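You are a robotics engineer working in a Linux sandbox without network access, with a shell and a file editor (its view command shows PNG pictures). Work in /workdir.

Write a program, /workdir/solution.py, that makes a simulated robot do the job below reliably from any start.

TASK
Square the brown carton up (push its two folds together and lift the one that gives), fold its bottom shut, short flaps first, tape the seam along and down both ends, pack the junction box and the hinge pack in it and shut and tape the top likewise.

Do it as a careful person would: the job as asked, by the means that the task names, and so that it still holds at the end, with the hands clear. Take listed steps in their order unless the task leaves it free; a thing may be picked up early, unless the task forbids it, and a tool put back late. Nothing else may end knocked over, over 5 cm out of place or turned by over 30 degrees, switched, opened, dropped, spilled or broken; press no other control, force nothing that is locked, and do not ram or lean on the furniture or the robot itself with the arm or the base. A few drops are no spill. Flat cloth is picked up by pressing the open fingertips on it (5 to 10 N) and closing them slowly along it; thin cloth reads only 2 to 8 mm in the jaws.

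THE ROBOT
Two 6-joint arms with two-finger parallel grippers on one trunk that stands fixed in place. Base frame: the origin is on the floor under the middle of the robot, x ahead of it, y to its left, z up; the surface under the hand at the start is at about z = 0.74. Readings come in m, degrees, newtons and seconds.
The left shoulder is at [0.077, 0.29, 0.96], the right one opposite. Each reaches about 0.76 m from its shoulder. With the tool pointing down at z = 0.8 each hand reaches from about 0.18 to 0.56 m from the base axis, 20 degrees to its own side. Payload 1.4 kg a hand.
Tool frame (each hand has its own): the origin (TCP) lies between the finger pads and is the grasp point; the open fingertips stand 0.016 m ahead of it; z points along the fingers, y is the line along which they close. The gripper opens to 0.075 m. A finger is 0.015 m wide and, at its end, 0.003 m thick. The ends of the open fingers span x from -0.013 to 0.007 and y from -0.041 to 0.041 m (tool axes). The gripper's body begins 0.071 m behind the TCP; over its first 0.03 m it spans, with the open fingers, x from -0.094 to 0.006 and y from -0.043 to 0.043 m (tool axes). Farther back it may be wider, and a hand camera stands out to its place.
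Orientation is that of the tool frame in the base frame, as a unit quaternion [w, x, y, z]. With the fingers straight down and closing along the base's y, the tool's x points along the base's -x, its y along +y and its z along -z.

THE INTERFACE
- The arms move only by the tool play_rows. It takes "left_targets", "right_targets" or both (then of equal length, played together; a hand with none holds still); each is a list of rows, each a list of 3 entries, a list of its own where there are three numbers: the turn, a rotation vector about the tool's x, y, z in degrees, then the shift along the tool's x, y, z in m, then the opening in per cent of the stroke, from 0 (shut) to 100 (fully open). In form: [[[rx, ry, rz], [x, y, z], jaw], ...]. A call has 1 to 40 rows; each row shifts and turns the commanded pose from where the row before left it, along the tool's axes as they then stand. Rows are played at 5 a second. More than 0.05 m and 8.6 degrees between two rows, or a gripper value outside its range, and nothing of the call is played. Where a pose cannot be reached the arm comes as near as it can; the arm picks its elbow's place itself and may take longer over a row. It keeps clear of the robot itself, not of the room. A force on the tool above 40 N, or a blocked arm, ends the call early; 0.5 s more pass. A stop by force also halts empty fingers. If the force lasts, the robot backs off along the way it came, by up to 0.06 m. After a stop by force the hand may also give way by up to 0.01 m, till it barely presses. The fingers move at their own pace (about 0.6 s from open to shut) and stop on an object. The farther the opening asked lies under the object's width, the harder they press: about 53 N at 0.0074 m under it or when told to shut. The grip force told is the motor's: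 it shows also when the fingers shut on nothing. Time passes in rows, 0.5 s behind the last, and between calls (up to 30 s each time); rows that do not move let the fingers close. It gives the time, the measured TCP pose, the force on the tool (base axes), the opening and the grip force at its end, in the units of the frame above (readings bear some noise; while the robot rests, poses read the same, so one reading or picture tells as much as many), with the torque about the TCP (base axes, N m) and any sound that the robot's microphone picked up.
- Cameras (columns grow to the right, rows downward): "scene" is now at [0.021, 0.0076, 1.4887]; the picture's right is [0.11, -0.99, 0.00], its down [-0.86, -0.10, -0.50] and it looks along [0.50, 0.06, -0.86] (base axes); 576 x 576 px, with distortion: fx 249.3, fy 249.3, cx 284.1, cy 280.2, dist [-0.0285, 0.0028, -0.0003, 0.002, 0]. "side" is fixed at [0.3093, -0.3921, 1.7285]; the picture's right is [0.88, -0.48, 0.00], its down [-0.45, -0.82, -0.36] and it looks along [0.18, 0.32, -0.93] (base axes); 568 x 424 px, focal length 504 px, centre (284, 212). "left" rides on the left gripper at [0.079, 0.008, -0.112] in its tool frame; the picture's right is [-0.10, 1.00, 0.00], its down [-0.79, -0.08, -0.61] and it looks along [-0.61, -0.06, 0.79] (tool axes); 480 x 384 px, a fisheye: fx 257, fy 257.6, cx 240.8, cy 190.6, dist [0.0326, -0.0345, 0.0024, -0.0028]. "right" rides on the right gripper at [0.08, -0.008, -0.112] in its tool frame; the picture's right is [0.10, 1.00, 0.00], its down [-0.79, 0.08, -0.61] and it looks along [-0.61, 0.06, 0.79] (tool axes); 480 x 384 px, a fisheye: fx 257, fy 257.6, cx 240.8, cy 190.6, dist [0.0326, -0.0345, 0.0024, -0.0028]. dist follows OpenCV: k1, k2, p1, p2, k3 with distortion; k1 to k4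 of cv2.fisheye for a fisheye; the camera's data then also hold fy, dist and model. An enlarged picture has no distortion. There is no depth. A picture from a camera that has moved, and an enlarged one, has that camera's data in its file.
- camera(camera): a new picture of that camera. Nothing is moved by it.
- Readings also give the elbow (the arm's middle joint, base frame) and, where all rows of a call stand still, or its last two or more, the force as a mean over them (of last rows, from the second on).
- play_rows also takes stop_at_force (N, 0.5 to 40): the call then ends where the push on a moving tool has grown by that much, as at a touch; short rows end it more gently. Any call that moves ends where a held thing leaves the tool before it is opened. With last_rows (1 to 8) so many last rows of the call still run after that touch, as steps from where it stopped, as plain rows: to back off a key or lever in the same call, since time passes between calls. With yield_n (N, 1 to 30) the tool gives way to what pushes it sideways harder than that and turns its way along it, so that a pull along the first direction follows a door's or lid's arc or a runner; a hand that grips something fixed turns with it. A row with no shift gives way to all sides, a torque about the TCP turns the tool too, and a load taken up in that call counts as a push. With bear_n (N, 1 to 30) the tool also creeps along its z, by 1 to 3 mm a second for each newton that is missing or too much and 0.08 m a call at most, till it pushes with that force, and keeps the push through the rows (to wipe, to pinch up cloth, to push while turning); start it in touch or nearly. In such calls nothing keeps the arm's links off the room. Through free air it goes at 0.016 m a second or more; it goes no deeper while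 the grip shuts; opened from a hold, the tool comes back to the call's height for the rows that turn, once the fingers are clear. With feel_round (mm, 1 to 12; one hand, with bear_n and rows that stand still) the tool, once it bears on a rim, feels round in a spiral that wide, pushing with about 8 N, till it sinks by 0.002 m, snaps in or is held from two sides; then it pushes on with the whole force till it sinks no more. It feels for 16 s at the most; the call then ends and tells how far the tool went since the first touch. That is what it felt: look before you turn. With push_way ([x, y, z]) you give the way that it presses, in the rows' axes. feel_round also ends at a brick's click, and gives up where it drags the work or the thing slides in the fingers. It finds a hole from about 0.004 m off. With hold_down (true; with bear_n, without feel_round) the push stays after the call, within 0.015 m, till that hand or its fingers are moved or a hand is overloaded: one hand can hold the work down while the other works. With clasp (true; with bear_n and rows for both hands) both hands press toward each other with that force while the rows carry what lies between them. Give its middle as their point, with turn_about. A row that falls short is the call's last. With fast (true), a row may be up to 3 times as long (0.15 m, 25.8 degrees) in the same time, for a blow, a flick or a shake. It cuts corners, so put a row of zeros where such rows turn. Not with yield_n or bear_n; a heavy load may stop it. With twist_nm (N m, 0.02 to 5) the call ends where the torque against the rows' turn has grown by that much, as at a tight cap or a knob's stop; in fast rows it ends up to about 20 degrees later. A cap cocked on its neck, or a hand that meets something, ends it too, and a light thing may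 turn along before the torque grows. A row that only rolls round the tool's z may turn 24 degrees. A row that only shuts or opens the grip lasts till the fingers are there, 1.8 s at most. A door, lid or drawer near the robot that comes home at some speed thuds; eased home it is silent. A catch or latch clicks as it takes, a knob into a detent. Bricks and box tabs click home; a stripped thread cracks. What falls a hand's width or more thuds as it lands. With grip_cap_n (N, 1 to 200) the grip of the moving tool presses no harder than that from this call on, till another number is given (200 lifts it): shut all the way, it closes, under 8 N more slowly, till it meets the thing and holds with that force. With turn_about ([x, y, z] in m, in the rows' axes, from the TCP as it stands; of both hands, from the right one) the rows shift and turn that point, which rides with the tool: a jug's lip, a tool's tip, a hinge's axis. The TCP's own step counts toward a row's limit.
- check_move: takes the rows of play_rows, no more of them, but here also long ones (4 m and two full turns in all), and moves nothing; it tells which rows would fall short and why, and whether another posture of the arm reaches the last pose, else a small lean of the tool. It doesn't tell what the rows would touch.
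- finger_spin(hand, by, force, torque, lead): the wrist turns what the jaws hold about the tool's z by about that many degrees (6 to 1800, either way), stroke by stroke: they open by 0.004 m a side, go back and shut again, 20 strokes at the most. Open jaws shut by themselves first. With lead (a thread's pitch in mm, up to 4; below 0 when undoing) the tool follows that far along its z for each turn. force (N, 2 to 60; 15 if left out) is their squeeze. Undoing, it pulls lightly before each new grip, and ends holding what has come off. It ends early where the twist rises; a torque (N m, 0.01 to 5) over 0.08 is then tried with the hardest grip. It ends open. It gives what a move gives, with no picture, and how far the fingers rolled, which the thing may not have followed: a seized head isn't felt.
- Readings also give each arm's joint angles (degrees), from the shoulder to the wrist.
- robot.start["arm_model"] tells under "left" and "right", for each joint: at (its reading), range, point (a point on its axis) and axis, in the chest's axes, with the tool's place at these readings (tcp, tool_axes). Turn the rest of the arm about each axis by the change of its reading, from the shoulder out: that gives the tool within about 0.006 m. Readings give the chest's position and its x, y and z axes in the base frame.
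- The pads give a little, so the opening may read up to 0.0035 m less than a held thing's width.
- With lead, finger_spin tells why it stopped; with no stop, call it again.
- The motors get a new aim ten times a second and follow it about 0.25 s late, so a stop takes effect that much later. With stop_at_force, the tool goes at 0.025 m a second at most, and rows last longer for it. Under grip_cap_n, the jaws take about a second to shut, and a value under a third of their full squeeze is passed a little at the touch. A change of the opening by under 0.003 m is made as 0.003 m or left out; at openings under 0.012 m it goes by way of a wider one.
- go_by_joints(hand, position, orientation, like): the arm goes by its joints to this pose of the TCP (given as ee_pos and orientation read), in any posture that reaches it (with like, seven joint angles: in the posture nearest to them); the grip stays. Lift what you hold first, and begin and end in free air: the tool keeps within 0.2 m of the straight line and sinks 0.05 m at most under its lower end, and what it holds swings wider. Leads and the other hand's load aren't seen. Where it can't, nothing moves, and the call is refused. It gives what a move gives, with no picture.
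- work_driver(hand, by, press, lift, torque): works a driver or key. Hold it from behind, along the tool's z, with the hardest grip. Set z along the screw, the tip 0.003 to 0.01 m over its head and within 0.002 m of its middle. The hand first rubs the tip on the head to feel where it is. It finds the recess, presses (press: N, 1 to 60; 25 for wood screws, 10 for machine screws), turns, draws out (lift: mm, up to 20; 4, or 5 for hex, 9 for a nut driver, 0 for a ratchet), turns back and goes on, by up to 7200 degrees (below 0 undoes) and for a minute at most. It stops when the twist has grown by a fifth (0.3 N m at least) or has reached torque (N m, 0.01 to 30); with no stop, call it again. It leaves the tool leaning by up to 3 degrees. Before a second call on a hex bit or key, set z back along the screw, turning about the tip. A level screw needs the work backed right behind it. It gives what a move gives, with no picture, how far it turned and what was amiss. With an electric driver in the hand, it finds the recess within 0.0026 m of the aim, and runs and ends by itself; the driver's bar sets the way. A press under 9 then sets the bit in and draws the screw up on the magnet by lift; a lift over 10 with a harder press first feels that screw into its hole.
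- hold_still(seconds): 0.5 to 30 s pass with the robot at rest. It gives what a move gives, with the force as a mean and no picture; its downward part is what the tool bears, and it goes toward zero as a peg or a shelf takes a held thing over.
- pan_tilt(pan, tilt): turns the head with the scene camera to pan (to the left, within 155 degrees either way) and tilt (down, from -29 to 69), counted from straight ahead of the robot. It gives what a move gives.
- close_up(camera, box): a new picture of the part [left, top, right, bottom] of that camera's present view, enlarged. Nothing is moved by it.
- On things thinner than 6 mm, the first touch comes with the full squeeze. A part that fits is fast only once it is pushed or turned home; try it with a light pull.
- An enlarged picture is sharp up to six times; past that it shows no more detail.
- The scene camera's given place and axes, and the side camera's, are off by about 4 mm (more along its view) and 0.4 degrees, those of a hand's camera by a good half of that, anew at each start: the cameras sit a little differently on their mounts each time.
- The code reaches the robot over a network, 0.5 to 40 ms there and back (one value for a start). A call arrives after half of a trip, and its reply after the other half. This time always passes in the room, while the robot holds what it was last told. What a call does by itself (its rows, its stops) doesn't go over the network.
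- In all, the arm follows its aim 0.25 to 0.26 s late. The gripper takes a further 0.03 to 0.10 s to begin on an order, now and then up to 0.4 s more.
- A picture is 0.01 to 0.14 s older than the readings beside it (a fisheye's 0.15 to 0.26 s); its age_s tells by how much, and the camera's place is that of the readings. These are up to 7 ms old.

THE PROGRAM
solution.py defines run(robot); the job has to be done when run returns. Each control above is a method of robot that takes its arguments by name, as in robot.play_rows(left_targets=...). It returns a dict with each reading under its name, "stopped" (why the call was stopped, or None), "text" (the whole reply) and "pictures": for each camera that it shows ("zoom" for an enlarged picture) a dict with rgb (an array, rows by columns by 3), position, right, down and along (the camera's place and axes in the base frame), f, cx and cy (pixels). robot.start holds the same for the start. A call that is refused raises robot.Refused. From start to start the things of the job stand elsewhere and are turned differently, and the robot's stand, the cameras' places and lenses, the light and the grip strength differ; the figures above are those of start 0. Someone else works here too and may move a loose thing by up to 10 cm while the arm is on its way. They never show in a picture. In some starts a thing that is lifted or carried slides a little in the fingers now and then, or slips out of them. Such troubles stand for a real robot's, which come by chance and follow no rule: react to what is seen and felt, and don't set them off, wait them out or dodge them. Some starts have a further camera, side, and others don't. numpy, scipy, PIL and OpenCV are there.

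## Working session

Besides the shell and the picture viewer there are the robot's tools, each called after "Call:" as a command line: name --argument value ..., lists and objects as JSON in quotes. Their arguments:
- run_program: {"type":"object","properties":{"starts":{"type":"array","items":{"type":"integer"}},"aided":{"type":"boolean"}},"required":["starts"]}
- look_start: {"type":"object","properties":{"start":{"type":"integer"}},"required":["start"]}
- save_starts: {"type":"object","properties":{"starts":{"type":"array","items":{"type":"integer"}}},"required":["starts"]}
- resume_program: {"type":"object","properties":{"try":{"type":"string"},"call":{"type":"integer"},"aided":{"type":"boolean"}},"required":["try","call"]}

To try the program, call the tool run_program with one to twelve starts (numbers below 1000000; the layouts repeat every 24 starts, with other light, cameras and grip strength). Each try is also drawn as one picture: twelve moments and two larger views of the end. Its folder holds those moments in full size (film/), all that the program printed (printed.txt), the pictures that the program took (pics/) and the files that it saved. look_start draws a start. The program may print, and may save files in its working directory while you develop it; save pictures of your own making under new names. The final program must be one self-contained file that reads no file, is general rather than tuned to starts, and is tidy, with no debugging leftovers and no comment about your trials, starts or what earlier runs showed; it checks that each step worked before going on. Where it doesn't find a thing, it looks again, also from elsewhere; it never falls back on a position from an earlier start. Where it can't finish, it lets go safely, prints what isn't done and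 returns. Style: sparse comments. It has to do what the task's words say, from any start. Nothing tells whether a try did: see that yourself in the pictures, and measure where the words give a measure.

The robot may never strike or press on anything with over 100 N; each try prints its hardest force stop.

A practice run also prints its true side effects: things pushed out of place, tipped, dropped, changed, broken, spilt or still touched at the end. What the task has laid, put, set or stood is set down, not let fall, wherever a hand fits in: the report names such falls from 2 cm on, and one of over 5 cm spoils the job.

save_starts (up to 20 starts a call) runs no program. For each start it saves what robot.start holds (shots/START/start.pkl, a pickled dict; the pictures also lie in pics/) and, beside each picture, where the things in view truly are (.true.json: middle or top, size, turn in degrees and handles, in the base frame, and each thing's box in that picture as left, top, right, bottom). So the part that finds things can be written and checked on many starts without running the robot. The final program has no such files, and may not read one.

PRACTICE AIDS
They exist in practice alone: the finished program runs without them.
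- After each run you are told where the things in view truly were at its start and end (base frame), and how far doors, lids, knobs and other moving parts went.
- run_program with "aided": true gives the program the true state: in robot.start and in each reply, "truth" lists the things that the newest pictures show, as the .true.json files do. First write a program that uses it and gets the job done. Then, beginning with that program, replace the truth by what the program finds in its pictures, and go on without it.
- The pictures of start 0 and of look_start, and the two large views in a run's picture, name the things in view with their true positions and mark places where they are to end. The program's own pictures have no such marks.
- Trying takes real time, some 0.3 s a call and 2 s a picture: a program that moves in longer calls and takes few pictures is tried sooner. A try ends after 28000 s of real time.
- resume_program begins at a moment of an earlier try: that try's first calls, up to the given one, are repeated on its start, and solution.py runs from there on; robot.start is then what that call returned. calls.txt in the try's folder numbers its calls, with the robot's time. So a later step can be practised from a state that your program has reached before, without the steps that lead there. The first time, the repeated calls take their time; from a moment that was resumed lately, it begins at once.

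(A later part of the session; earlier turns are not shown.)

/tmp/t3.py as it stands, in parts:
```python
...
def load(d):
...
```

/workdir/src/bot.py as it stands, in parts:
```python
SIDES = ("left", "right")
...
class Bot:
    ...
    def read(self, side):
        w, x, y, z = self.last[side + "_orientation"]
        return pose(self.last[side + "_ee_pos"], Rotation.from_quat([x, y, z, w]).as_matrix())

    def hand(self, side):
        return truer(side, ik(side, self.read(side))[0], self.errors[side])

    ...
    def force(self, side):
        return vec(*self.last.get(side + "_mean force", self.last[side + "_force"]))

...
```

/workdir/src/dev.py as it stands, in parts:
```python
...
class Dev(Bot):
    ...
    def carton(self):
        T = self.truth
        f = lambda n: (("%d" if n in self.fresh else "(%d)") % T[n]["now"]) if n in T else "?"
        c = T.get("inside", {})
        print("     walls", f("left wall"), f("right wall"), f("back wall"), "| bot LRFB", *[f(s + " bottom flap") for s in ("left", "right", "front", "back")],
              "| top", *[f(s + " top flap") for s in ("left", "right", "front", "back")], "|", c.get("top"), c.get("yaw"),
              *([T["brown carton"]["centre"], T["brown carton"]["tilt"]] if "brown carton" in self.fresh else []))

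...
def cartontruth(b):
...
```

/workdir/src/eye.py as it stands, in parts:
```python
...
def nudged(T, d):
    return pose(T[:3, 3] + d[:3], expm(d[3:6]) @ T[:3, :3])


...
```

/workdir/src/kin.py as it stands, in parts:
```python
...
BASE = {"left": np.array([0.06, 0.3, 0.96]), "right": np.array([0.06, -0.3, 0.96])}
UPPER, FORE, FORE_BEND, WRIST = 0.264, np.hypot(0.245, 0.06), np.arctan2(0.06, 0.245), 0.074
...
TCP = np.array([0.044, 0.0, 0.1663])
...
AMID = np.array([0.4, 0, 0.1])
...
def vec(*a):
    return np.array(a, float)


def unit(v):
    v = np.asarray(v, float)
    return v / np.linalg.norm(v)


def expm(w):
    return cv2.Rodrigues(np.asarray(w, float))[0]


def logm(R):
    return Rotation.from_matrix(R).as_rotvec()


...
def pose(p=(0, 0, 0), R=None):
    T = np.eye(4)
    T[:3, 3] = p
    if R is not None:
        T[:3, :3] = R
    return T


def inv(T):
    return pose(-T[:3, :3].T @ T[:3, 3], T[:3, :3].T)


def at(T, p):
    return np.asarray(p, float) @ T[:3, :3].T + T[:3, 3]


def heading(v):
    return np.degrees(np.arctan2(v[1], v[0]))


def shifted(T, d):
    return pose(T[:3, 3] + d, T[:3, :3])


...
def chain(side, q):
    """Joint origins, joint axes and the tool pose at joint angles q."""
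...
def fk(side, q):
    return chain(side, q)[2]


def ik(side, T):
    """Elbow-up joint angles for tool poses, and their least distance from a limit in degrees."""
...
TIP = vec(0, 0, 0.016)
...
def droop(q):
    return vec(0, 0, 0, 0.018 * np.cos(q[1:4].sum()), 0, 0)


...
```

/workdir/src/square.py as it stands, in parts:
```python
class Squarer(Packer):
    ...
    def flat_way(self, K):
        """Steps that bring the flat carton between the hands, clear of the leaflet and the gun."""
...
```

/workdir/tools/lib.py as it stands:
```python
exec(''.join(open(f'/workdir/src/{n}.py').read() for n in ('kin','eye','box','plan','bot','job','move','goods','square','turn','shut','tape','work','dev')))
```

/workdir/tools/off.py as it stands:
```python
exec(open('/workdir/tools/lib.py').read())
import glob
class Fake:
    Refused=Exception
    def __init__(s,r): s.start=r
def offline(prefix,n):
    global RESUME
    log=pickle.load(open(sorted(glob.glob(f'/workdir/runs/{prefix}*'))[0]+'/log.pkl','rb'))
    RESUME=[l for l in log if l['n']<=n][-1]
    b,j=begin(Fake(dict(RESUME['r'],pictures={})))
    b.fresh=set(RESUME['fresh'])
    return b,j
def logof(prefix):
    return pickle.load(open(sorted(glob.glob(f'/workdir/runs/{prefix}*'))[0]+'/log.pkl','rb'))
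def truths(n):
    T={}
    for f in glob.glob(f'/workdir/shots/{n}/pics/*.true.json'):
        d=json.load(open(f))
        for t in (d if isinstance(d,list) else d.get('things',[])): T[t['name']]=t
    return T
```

```bash
cd /workdir && cat > /tmp/f.py <<'E'
exec(open('/workdir/tools/off.py').read())
out,err,scene,z=pickle.load(open('/workdir/runs/104_start3/cal.pkl','rb'))
np.set_printoptions(precision=1)
def model(s,q,p):
    g=np.cos(q[1:4].sum()); g3=np.cos(q[1]+q[2]-FORE_BEND)
    T=fk(s,q+p.get('off',0)+droop(q)+p.get('gain',0)*q+(np.r_[0,p['sag']*vec(0.92*np.sin(q[1])+0.58*g3+0.15*g,0.58*g3+0.15*g,g),0,0] if 'sag' in p else 0))
    if 'tool' in p: T=T@nudged(np.eye(4),p['tool'])
    if 'warp' in p: T=shifted(T,p['warp'].reshape(3,3)@(at(T,-TCP)-BASE[s]-AMID))
    if 'len' in p:
        P=chain(s,q)[0]; T=shifted(T,p['len']@np.array([unit(P[i+1]-P[i]) for i in range(4)]))
    if 'rot' in p: T=pose(BASE[s],expm(p['rot']))@pose(-BASE[s])@T
    return shifted(T,p.get('shift',0))
N=dict(off=6,shift=3,rot=3,tool=6,warp=9,gain=6,sag=3,len=4)
for s in SIDES:
    D=[(o[1],o[6]) for o in out if o[0]==s]
    for names in ('off shift','off shift rot','off shift tool','off shift sag','off shift gain','off shift len','off shift warp','off shift rot tool sag'):
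        names=names.split(); cut=np.cumsum([N[n] for n in names]); un=lambda x:dict(zip(names,np.split(x,cut[:-1])))
        def res(x):
            p=un(x); r=[]
            for q,T in D:
                M=model(s,q,p); r.append(np.r_[(M[:3,3]-T[:3,3])*1000,np.degrees(logm(M[:3,:3]@T[:3,:3].T))*3])
            return np.r_[np.ravel(r),x*5]
        f=least_squares(res,np.zeros(cut[-1])); r=f.fun[:6*len(D)].reshape(-1,6)
        print(s,names[2:],np.sqrt((r**2).mean(0)),*[(np.degrees(v) if k in('off','rot','sag') else v*1000) for k,v in un(f.x).items() if k!='warp'])
E
python3 /tmp/f.py | sed 's/  */ /g'
```

```text
left [] [1.5 1.8 1. 1.2 0.7 1.4] [ 0. -0.4 0.7 1.1 -0.2 3.1] [ 6.5 -0.7 0.8]
left ['rot'] [1.4 1.7 1. 1.2 0.7 1.4] [-0. 0.2 0.5 1.3 -0.3 3.1] [ 5.9 -0.4 -0.4] [-0.2 -0.6 -0. ]
left ['tool'] [1.1 1.4 0.9 1.2 0.7 1.4] [-0.2 -0.5 0.7 1.1 -0.2 1.5] [5.3 0.3 2.9] [-0.7 1.9 3.3 0.8 -0.1 25.6]
left ['sag'] [1.1 1.5 1. 1.2 1. 1.4] [-0. -1.7 0.9 1.5 -0.2 3.1] [ 7.6 -0.8 -2.1] [ 0.8 0.1 -0.4]
left ['gain'] [0.9 1.3 0.8 1.2 0.8 1.3] [-0.1 -0.4 0.6 1.3 -0.2 3.1] [ 6. 0. -0.2] [-8.3 -1.7 -7.7 -0.7 -2.4 -2.3]
left ['len'] [0.9 1.2 0.8 1.2 0.7 1.4] [-0.1 0. -0.4 1.7 -0.2 3. ] [9.2 0.1 0.2] [-4.5 -0.4 -2.1 2.1]
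left ['warp'] [1. 1.2 0.8 1.2 0.7 1.4] [-0.1 0.7 -0.6 1.3 -0.2 3. ] [1.1 0.6 1.8]
left ['rot', 'tool', 'sag'] [0.9 1.2 0.9 1.2 0.7 1.4] [-0.1 -1.1 0.7 1.5 -0.2 1.5] [ 6.1 0.3 -0.2] [-0.1 -0.5 -0.1] [-1. 1.8 2.8 1.5 -1.8 25.6] [0.7 0.1 0. ]
right [] [8.8 2.9 1.9 1.2 1.3 0.8] [-0.7 -0. -2.8 13.5 -2.2 -2. ] [ 23.9 5.2 -16. ]
right ['rot'] [8.8 2.9 1.9 1.5 1.3 0.8] [-0.3 0.4 -2.9 13.5 -2.3 -2. ] [ 23.6 5.1 -16.3] [-0.2 -0.4 -0.3]
right ['tool'] [7.7 3.2 2.1 1. 0.9 0.8] [-0.4 0.2 -3.3 13.8 -2.2 -0.9] [20.5 4.1 -8.6] [ -0.9 -1.4 9.4 3. -4.6 -15.3]
right ['sag'] [8.3 2.5 1.8 1.3 1.7 0.8] [-0.5 -1.3 -2.6 14.3 -2.2 -1.9] [ 25.8 4. -18.8] [ 0.7 0.4 -2.3]
right ['gain'] [5.5 2.7 2.5 1.1 1.5 1.3] [-0.5 1.8 -0.6 12. -2.2 -1.7] [22.8 3.3 -9. ] [-28.5 -58.2 -60.7 -17.4 -8.4 3.4]
right ['len'] [3.6 2.7 1.9 0.9 0.9 0.7] [-0.2 1.9 -3.5 11.8 -2.2 -1.6] [33.4 1. 5.7] [ 0.1 -25.2 -5.8 -6.9]
right ['warp'] [3.2 1.6 1.2 1. 0.8 0.7] [-0.2 0.4 -2. 11.9 -2.2 -1.6] [ 19.7 0.6 -10.4]
right ['rot', 'tool', 'sag'] [7.7 2.8 2. 1. 0.9 0.8] [-0.2 -0.6 -3. 14.2 -2.3 -0.8] [ 22.6 3.4 -12.4] [-0.2 -0.3 -0.2] [ -1.1 -1.5 7.3 1.5 -5.7 -14.6] [ 0.5 0.2 -1.1]
```

```bash
cd /workdir && python3 - <<'E'
exec(open('/workdir/tools/off.py').read())
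np.set_printoptions(precision=1)
L=logof('104_start3')
for e in L[12:40:5]:
    r=e['r']; o=[]
    for s in SIDES:
        w,x,y,z=r[s+'_orientation']; q=ik(s,pose(r[s+'_ee_pos'],Rotation.from_quat([x,y,z,w]).as_matrix()))[0]
        j=np.delete(r[s+'_joint angles'],2); o+=[np.degrees(q).round(),(j*vec(-1 if s=='left' else 1,1,1,1,1,1)-np.degrees(q))]
    print(*o[1:],r['chest position'],r['chest axes'][0])
import pickle
S=pickle.load(open('/workdir/shots/3/start.pkl','rb'))['arm_model']['right']; S0=pickle.load(open('/workdir/shots/0/start.pkl','rb'))['arm_model']['right']
print(str(S)[:260])
E
```

```text
[   0.    -0.1   90.1    0.   126.9 -101.4] [-18.  11.  21.  25. -16.  32.] [-0.1  0.  90.   0.  89.9  0. ] [0.0002, 0.0, 0.9601] [1.0, 0.0, 0.0]
[  0.1  -0.   90.    0.   93.6 135.5] [ 11.  21.  13.  26.  -0. -32.] [ 0.1 -0.  90.1 -0.2 90.  -0. ] [0.0002, 0.0, 0.9601] [1.0, 0.0, 0.0]
[   0.    -0.    90.1   -0.1  167.2 -172.6] [  4.  17.  16.  51.  -7. -40.] [ 0.   0.  90.   0.1 90.  -0.1] [0.0002, 0.0, 0.9601] [1.0, 0.0, 0.0]
[  0.    0.1  89.8   0.1  84.9 120.2] [ -4.  49. -33.  59.  22.  26.] [-0.1 -0.2 90.4 -0.3 90.  -0.1] [0.0002, 0.0, 0.9601] [1.0, 0.0, 0.0]
[-0.   0.  89.9  0.  38.  71.7] [  4.  53. -24.  66.  28. -81.] [ 0.   0.1 89.9  0.1 90.   0.1] [0.0002, 0.0, 0.9601] [1.0, 0.0, 0.0]
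[   0.    -0.    90.1   -0.   150.4 -179.4] [-43.  25.  28.  42. -46.  87.] [ 0.  -0.  90.   0.  90.  -0.1] [0.0002, 0.0, 0.9601] [1.0, 0.0, 0.0]
{'at': [-37.16, 4.5, 0.0, 92.78, 81.12, 90.22, -37.4], 'range': [[-148.0, 173.0], [-88.0, 118.0], [0.0, 0.0], [2.0, 175.0], [-88.0, 88.0], [2.0, 178.0], [-118.0, 118.0]], 'point': [[0.06, -0.3, -0.0409], [0.076, -0.3121, 0.0], [0.076, -0.3121, 0.0], [0.0925, -
```

```bash
cd /workdir && cat > /tmp/f.py <<'E'
exec(open('/workdir/tools/off.py').read())
out,err,scene,z=pickle.load(open('/workdir/runs/104_start3/cal.pkl','rb'))
np.set_printoptions(precision=1)
def model(s,q,p):
    g=np.cos(q[1:4].sum()); g3=np.cos(q[1]+q[2]-FORE_BEND)
    q1=q+p.get('off',0)+droop(q)+p.get('gain',0)*q+(np.r_[0,p['sag']*vec(0.92*np.sin(q[1])+0.58*g3+0.15*g,0.58*g3+0.15*g,g),0,0] if 'sag' in p else 0)
    qq=q
    for _ in range(3 if 'true' in p else 1):
        P,A,T=chain(s,qq); w=np.exp(p['w'][0]*10) if 'w' in p else 1
        J=np.c_[np.cross(A,T[:3,3]-P),A*w].T; lam=0.05+p['lam'][0]
        qq=q1+J.T@np.linalg.solve(J@J.T+lam**2*np.eye(6),np.r_[p['shift'],p.get('rot',np.zeros(3))*w])
    T=fk(s,qq)
    if 'tool' in p: T=T@pose(p['tool'])
    return shifted(T,p.get('base',0))
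N=dict(off=6,shift=3,rot=3,tool=3,gain=6,sag=3,lam=1,w=1,true=0,base=3)
for s in SIDES[::-1]:
    D=[(o[1],o[6]) for o in out if o[0]==s]
    for names in ('','true','true w','true base','true base tool','true base tool sag','true base tool gain')[:7 if s=='right' else 2]:
        names=('off shift lam '+names).split(); cut=np.cumsum([N[n] for n in names]); un=lambda x:dict(zip(names,np.split(x,cut[:-1])))
        def res(x):
            p=un(x); r=[]
            for q,T in D:
                M=model(s,q,p); r.append(np.r_[(M[:3,3]-T[:3,3])*1000,np.degrees(logm(M[:3,:3]@T[:3,:3].T))*3])
            return np.r_[np.ravel(r),x*5]
        f=least_squares(res,np.zeros(cut[-1])); r=f.fun[:6*len(D)].reshape(-1,6)
        print(s,names[3:],np.sqrt((r**2).mean(0)),*[(np.degrees(v) if k in('off','rot','sag') else v*1000) for k,v in un(f.x).items() if k!='true'])
E
python3 /tmp/f.py | sed 's/  */ /g'
```

```text
right [] [5.3 2.9 2.5 0.7 1.3 0.8] [-0.3 -0.6 -0.5 11.8 -2.2 -1.7] [42.7 3.3 -7.3] [51.2]
right ['true'] [5.2 3.3 2.7 1.2 1. 0.9] [-0.3 -1.3 0.2 11.7 -2. -1.8] [ 46.5 3.9 -11.7] [55.8]
right ['true', 'w'] [5. 3.3 2.7 1.1 0.8 0.9] [-0.2 -1.4 0.4 11.5 -2. -1.7] [ 46.6 2.9 -12. ] [55.2] [226.2]
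right ['true', 'base'] [3.8 2.7 3. 1.1 1. 0.9] [-0.1 0.4 3.1 7. -2.1 -1.5] [ 20.6 -5.9 101.1] [21.4] [ 10.4 6.4 -74.4]
right ['true', 'base', 'tool'] [3.2 2.6 2.7 1.1 1. 0.9] [-0.2 0.5 3.3 6.8 -2.2 -1.6] [33.3 -5.1 90.7] [41.5] [ 7.8 5.4 -63.2] [-2.4 -1.1 -4.6]
right ['true', 'base', 'tool', 'sag'] [2.8 2.6 2.4 1.3 1.4 1. ] [-0.2 1.2 4.5 7.4 -2.2 -1.6] [37.9 -5.8 85.5] [47.] [ 5.9 5.7 -60.3] [-2.1 -0.7 -6.6] [-0.5 -2.9 -1. ]
right ['true', 'base', 'tool', 'gain'] [3.1 2.5 2.6 0.9 1. 0.8] [-0.2 1.1 3.5 6. -2.2 -1.6] [31.4 -4.2 90.1] [40.5] [ 8.4 4.7 -60.7] [-2.3 -0.9 -4.8] [ -6.7 -7.9 -3.1 8.8 -13.3 -0.5]
left [] [1.2 1.5 1.1 1.2 0.7 1.4] [-0.1 -0.3 0.7 0.9 -0.2 3.1] [ 9.5 -0.2 2.4] [57.4]
left ['true'] [1.2 1.5 1.1 1.2 0.7 1.4] [-0.1 -0.3 0.8 0.9 -0.2 3. ] [ 9.6 -0.1 2.4] [59.]
```

```bash
cd /workdir && python3 - <<'E'
exec(open('/workdir/tools/off.py').read())
out,err,scene,z=pickle.load(open('/workdir/runs/104_start3/cal.pkl','rb'))
I=lambda v:",".join(str(int(round(x))) for x in np.ravel(v))
R=[]
for n,(k,q,m,c,P,px,T,H,d) in enumerate(out):
    if k=='right':
        M=fk(k,q+np.radians([0,0,0,11,-2.1,-1.7])+droop(q)); V=(T@m)[:3,3]; R.append((V[0],n//2,I(V*100),I(P.mean(0)[:2]*100),I((T-M)[:3,3]*1000),I(np.degrees(logm(T[:3,:3]@M[:3,:3].T)))))
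for r in sorted(R): print(*r[1:],sep=' | ')
E
```

```text
23 | 26,-46,94 | 45,-51 | 41,1,-6 | -1,-1,0
25 | 26,-36,92 | 45,-39 | 35,1,-4 | 1,-1,0
20 | 29,-48,98 | 43,-38 | 33,2,-6 | -1,0,0
7 | 29,-36,103 | 52,-31 | 42,3,-6 | 0,-1,0
14 | 31,-35,100 | 51,-37 | 34,2,-7 | -1,0,0
9 | 32,-39,97 | 44,-50 | 31,3,-5 | 0,-1,-1
11 | 33,-36,99 | 48,-32 | 35,0,-6 | 0,-1,-1
5 | 34,-35,97 | 43,-44 | 28,-2,-4 | 0,-1,0
0 | 35,-29,100 | 53,-49 | 34,2,-6 | 1,0,0
1 | 35,-31,100 | 52,-46 | 38,0,-6 | -1,-1,0
28 | 36,-30,100 | 54,-49 | 34,1,-4 | -1,-1,0
24 | 38,-42,105 | 60,-51 | 39,1,-8 | 0,-1,0
22 | 39,-26,99 | 51,-40 | 26,0,-5 | 0,-1,0
10 | 39,-35,94 | 51,-48 | 32,1,-2 | -1,-1,0
26 | 40,-41,102 | 55,-40 | 38,3,-6 | -1,0,0
6 | 40,-32,96 | 61,-23 | 33,-1,-5 | 0,-1,0
12 | 42,-37,105 | 59,-40 | 39,1,-6 | 1,-1,0
27 | 42,-31,99 | 56,-8 | 41,1,-6 | 1,-1,0
2 | 43,-17,90 | 52,-33 | 21,-1,-2 | 0,0,0
16 | 44,-31,97 | 51,-58 | 13,-2,-2 | 0,0,0
15 | 44,-31,99 | 58,-47 | 17,-2,-3 | 0,0,-1
19 | 47,-23,89 | 44,-42 | 9,-2,-3 | 0,-1,-1
3 | 50,-43,93 | 72,-41 | 27,2,-1 | 0,-1,0
13 | 51,-31,100 | 59,-10 | 34,-1,-4 | 0,-1,0
29 | 52,-31,95 | 45,-43 | 28,-1,-4 | 1,-1,0
4 | 52,-34,96 | 46,-45 | 16,0,-3 | 0,0,-1
21 | 53,-40,99 | 54,-40 | 13,0,-4 | 0,0,-1
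18 | 53,-46,104 | 65,-39 | 18,1,-5 | 0,0,0
17 | 58,-32,92 | 45,-31 | 17,-1,-6 | 0,0,-1
8 | 58,-45,104 | 70,-45 | 15,3,-3 | 0,0,0
```

```bash
cd /workdir && python3 - <<'E'
exec(open('/workdir/tools/off.py').read())
import itertools
np.set_printoptions(precision=1)
out,err,scene,z=pickle.load(open('/workdir/runs/104_start3/cal.pkl','rb'))
F=[];Yv=[]
for n,(k,q,m,c,P,px,T,H,d) in enumerate(out):
    if k=='right':
        M=fk(k,q+np.radians([0,0,0,11,-2.1,-1.7])+droop(q)); Yv.append((T-M)[0,3]*1000); J,_,R=chain(k,q)
        f={f'q{i+1}':q[i] for i in range(6)}; f.update({f'c{i+1}':np.cos(q[i]) for i in range(6)}); f.update({f'd{i+1}':d[i] for i in range(6)})
        for nm,p in (('tcp',R[:3,3]),('j4',J[3]),('j5',J[4])):
            p=p-BASE[k]; f.update({nm+'x':p[0],nm+'y':p[1],nm+'z':p[2],nm+'r':np.hypot(*p[:2]),nm+'d':np.linalg.norm(p),nm+'d2':p@p})
        f.update(tz=R[2,2],tx=R[0,2],n=n); F.append(f)
Yv=np.array(Yv); K=list(F[0]); A=np.array([[f[k] for k in K] for f in F])
for m in (1,2,3):
    B=[]
    for c in itertools.combinations(range(len(K)),m):
        M=np.c_[A[:,c],np.ones(len(A))]; w=np.linalg.lstsq(M,Yv,rcond=None)[0]; B.append((round((M@w-Yv).std(),1),[K[i] for i in c],w.round(1).tolist()))
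    print(*sorted(B)[:3],sep='\n')
print([(int(np.degrees(a)),int(y)) for a,y in sorted(zip(A[:,2],Yv))])
E
```

```text
(np.float64(3.8), ['c2'], [61.5, -23.6])
(np.float64(4.1), ['j5d2'], [-152.4, 52.0])
(np.float64(4.2), ['j4x'], [-92.6, 59.7])
(np.float64(2.6), ['c3', 'j5r'], [36.0, -146.2, 52.0])
(np.float64(2.8), ['c3', 'j4r'], [41.1, -132.1, 39.5])
(np.float64(2.8), ['c3', 'j4x'], [32.2, -117.1, 39.6])
(np.float64(1.9), ['q2', 'c3', 'j4x'], [-13.0, 33.4, -76.5, 30.8])
(np.float64(2.0), ['c1', 'c3', 'j4x'], [26.0, 37.0, -132.4, 16.1])
(np.float64(2.0), ['c3', 'j4r', 'j5x'], [38.7, -86.8, -49.2, 43.0])
[(-38, 8), (-32, 12), (-24, 13), (-23, 17), (-23, 14), (-19, 17), (-16, 16), (-14, 16), (-12, 20), (-5, 33), (0, 25), (9, 28), (9, 33), (12, 33), (16, 33), (16, 34), (16, 28), (19, 31), (20, 37), (22, 32), (27, 38), (27, 42), (30, 40), (31, 27), (38, 38), (39, 38), (43, 40), (47, 33), (56, 34), (58, 35)]
```

```bash
cd /workdir && python3 - <<'E'
exec(open('/workdir/tools/off.py').read())
np.set_printoptions(precision=2)
out,err,scene,z=pickle.load(open('/workdir/runs/104_start3/cal.pkl','rb'))
Q=[];Yv=[]
for n,(k,q,m,c,P,px,T,H,d) in enumerate(out):
    if k=='right':
        M=fk(k,q+np.radians([0,0,0,10.3,-2.1,-1.7])+droop(q)); Yv.append((T-M)[0,3]*1000); Q.append(q)
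Q=np.array(Q);Yv=np.array(Yv); C=[chain('right',q) for q in Q]
def fit(name,f,x0):
    r=least_squares(lambda x:f(x)-Yv,x0); print(name,r.fun.std().round(2),r.x)
fit('gq',lambda x:x[0]*np.exp(-((Q-x[2:])**2).sum(1)*x[1]),[40,.3,0,0,.5,.5,0,0])
fit('gq3',lambda x:x[0]*np.exp(-((Q[:,:3]-x[2:])**2).sum(1)*x[1]),[40,.3,0,0,.5])
for nm,P in (('tcp',[c[2][:3,3] for c in C]),('j4',[c[0][3] for c in C]),('j5',[c[0][4] for c in C])):
    P=np.array(P); fit(nm,lambda x:x[0]*np.exp(-((P-x[2:])**2).sum(1)*x[1]),[40,10,.3,-.3,1.0])
for nm,rows,cols in (('6x6',6,6),('3x6',3,6),('3x3',3,3)):
    J=np.array([np.c_[np.cross(A,T[:3,3]-P),A].T[:rows,:cols] for P,A,T in C]); S=np.linalg.svd(J)[1]
    fit(nm+' smin',lambda x:x[0]*S[:,-1]+x[1],[1,0]); fit(nm+' det',lambda x:x[0]*S.prod(1)+x[1],[1,0])
    dq=np.linalg.pinv(J)@np.r_[unit((41,2,-7)),0,0,0][:rows]
    fit(nm+' cap2',lambda x:np.minimum(x[0]/np.linalg.norm(dq,axis=1),x[1]),[150,40]); fit(nm+' capinf',lambda x:np.minimum(x[0]/abs(dq).max(1),x[1]),[100,40])
E
```

```text
gq 3.81 [656.37   0.06  -2.08  -1.47   6.65   3.11  -0.75  -0.86]
gq3 3.77 [41.41  0.42 -0.31 -0.29  0.65]
tcp 5.03 [ 3.97e+08  3.81e-01 -4.57e+00  5.46e-01  5.05e+00]
j4 4.57 [101.29   2.54  -0.27  -0.36   1.39]
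j5 4.37 [174.77   2.17  -0.45  -0.29   1.38]
6x6 smin 5.79 [279.11  -8.7 ]
6x6 det 8.57 [-936.31   45.47]
6x6 cap2 4.46 [170.81  40.  ]
6x6 capinf 3.65 [128.45  35.56]
3x6 smin 7.65 [-183.1    68.18]
3x6 det 5.8 [-437.32   51.95]
3x6 cap2 9.82 [151.14  26.25]
3x6 capinf 10.99 [69.6 28. ]
3x3 smin 9.61 [-147.75   51.29]
3x3 det 7.52 [-526.64   46.53]
3x3 cap2 10.04 [140.36  40.  ]
3x3 capinf 8.83 [109.75  40.  ]
```

```bash
cd /workdir && cat > /tmp/f.py <<'E'
exec(open('/workdir/tools/off.py').read())
out,err,scene,z=pickle.load(open('/workdir/runs/104_start3/cal.pkl','rb'))
np.set_printoptions(precision=1)
def model(s,q,p):
    q1=q+p.get('off',0)+droop(q)
    if 'cap' in p:
        P,A,T=chain(s,q); J=np.c_[np.cross(A,T[:3,3]-P),A].T; lam=0.04+p['lam'][0]
        dq=J.T@np.linalg.solve(J@J.T+lam**2*np.eye(6),np.r_[p['shift']+(0.04,0,0),0,0,0]); n=np.linalg.norm(dq,np.inf if 'inf' in p else 2); cap=0.12+p['cap'][0]
        T=fk(s,q1+dq*(np.tanh(n/cap)*cap/n if 'tanh' in p else min(1,cap/n)))
    else:
        T=fk(s,q1); w=at(fk(s,q),-TCP)-BASE[s]; r=np.hypot(*w[:2])
        T=shifted(T,p['shift']*(1+p['f']@(np.cos(q[2])-1,r-0.35)))
    if 'warp' in p: T=shifted(T,p['warp'].reshape(3,3)@(at(T,-TCP)-BASE[s]-AMID))
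    return shifted(T,p.get('base',0))
N=dict(off=6,shift=3,lam=1,cap=1,inf=0,tanh=0,base=3,f=2,warp=9)
s='right'; D=[(o[1],o[6]) for o in out if o[0]==s]
for names in ('cap lam','cap lam inf','cap lam tanh','cap lam base','f','f base warp'):
        names=('off shift '+names).split(); cut=np.cumsum([N[n] for n in names]); un=lambda x:dict(zip(names,np.split(x,cut[:-1])))
        def res(x):
            p=un(x); r=[]
            for q,T in D:
                M=model(s,q,p); r.append(np.r_[(M[:3,3]-T[:3,3])*1000,np.degrees(logm(M[:3,:3]@T[:3,:3].T))*3])
            return np.r_[np.ravel(r),x*0.1]
        f=least_squares(res,np.zeros(cut[-1])); r=f.fun[:6*len(D)].reshape(-1,6)
        print(names[2:],np.sqrt((r**2).mean(0)),*[(np.degrees(v) if k in('off','rot','sag') else v*1000) for k,v in un(f.x).items() if len(v) and k!='warp'])
E
python3 /tmp/f.py | sed 's/  */ /g'
```

```text
['cap', 'lam'] [3.2 1.5 1.2 0.6 1.2 0.7] [-0.1 -0.2 1.2 9.6 -2.2 -1.5] [1.6 0.4 0.8] [84.] [-40.]
['cap', 'lam', 'inf'] [2.5 1.4 1.2 0.5 1. 0.7] [-0.2 -0.2 0.9 9.8 -2.3 -1.6] [-0.9 0.9 -1. ] [28.7] [-40.]
['cap', 'lam', 'tanh'] [3.2 1.5 1.2 0.6 1.2 0.7] [-0.1 -0.2 1.2 9.6 -2.2 -1.5] [457.1 4.7 10. ] [84.] [-40.]
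['cap', 'lam', 'base'] [1.7 1.6 1.2 0.6 0.9 0.7] [-0.4 0.3 0.6 9.4 -2.2 -1.8] [10.7 -2.1 -1. ] [133.1] [-54.8] [-10.5 4.4 3.1]
['f'] [2.7 1.4 1.2 1. 0.8 0.7] [-0.1 -0.4 1.1 9.7 -2.2 -1.5] [37.3 1.2 -3.3] [ 954.7 -4124.5]
['f', 'base', 'warp'] [2.1 1.5 1.2 1. 0.8 0.8] [ 0. 0.2 -1. 11.2 -2.2 -1.4] [169.7 10.3 -5.5] [ 176.7 -174.8] [-127.9 -8.9 -5. ]
```

```bash
cd /workdir && cat > /tmp/s.py <<'E'
exec(open('/workdir/tools/off.py').read())
import sys
I=lambda v:",".join(str(int(round(x))) for x in np.ravel(v))
for run in sys.argv[1:]:
    txt=open(f'/workdir/runs/{run}/out.txt').read()
    for n in re.findall(r'slide \d+ .*\n\[(\d+)\]',txt)[:4]:
        n=int(n); b0,j0=offline(run,n-4); b1,j1=offline(run,n-3); way=j0.flat_way(j0.carton[0]); K0,K1=cartontruth(b0)[0],cartontruth(b1)[0]
        print(run[4:],n,'want',I((way[-1]-way[0])[:2,3]*1000),I(heading(way[-1][:3,0])-heading(way[0][:3,0])),'got',I((K1-K0)[:2,3]*1000),I(heading(K1[:3,0])-heading(K0[:3,0])),
          *[f"{s[0]} moved {I((at(b1.hand(s),TIP)-at(b0.hand(s),TIP))[:2]*1000)} of {I((at(way[-1]@inv(way[0])@b0.hand(s),TIP)-at(b0.hand(s),TIP))[:2]*1000)} slip {I((at(b1.hand(s),TIP)-at(K1@inv(K0)@b0.hand(s),TIP))[:2]*1000)} F{I(b1.force(s))}" for s in SIDES])
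E
python3 /tmp/s.py 103_start18 103_start16 103_start1
```

```text
start18 76 want 30,70 -24 got 27,31 -3 l moved 87,107 of 88,91 slip 55,71 F-4,1,2 r moved 11,27 of 15,31 slip -15,0 F-6,-4,12
start18 82 want 0,30 -21 got 10,5 -3 l moved 56,66 of 51,70 slip 41,55 F-2,2,1 r moved -1,-7 of 4,-1 slip -11,-8 F3,4,6
start18 88 want 0,40 -18 got 6,21 -1 l moved 60,81 of 44,73 slip 51,58 F-2,2,1 r moved -5,10 of 2,13 slip -12,-9 F-5,0,9
start18 94 want -10,20 -18 got 0,3 -2 l moved 47,75 of 34,53 slip 43,68 F-2,1,2 r moved -11,-6 of -7,-7 slip -12,-6 F-6,-3,9
start16 115 want -30,210 -9 got -14,197 2 l moved 0,0 of 30,201 slip 26,-198 F0,0,-1 r moved -20,210 of -31,215 slip -7,14 F-2,-3,10
start16 180 want 0,10 -24 got 11,-11 -21 l moved 58,19 of 62,24 slip -9,15 F-6,4,8 r moved -24,25 of -34,40 slip -4,9 F3,0,10
start16 207 want -40,30 3 got -32,27 4 l moved -53,27 of -47,27 slip -10,4 F5,0,6 r moved -39,35 of -38,35 slip -9,1 F5,-1,6
start1 76 want -90,120 -60 got -67,84 -53 l moved 72,183 of 72,179 slip -3,33 F-4,-1,5 r moved -111,130 of -113,140 slip -24,24 F-3,-6,9
start1 82 want -20,30 -9 got -15,21 0 l moved -12,61 of -5,53 slip 3,40 F1,-5,3 r moved -21,23 of -26,24 slip -6,2 F2,-1,2
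start1 88 want -10,30 -9 got 5,15 -10 l moved -2,69 of 5,52 slip -23,29 F-1,-4,3 r moved -14,12 of -15,23 slip -13,4 F-4,-4,7
```

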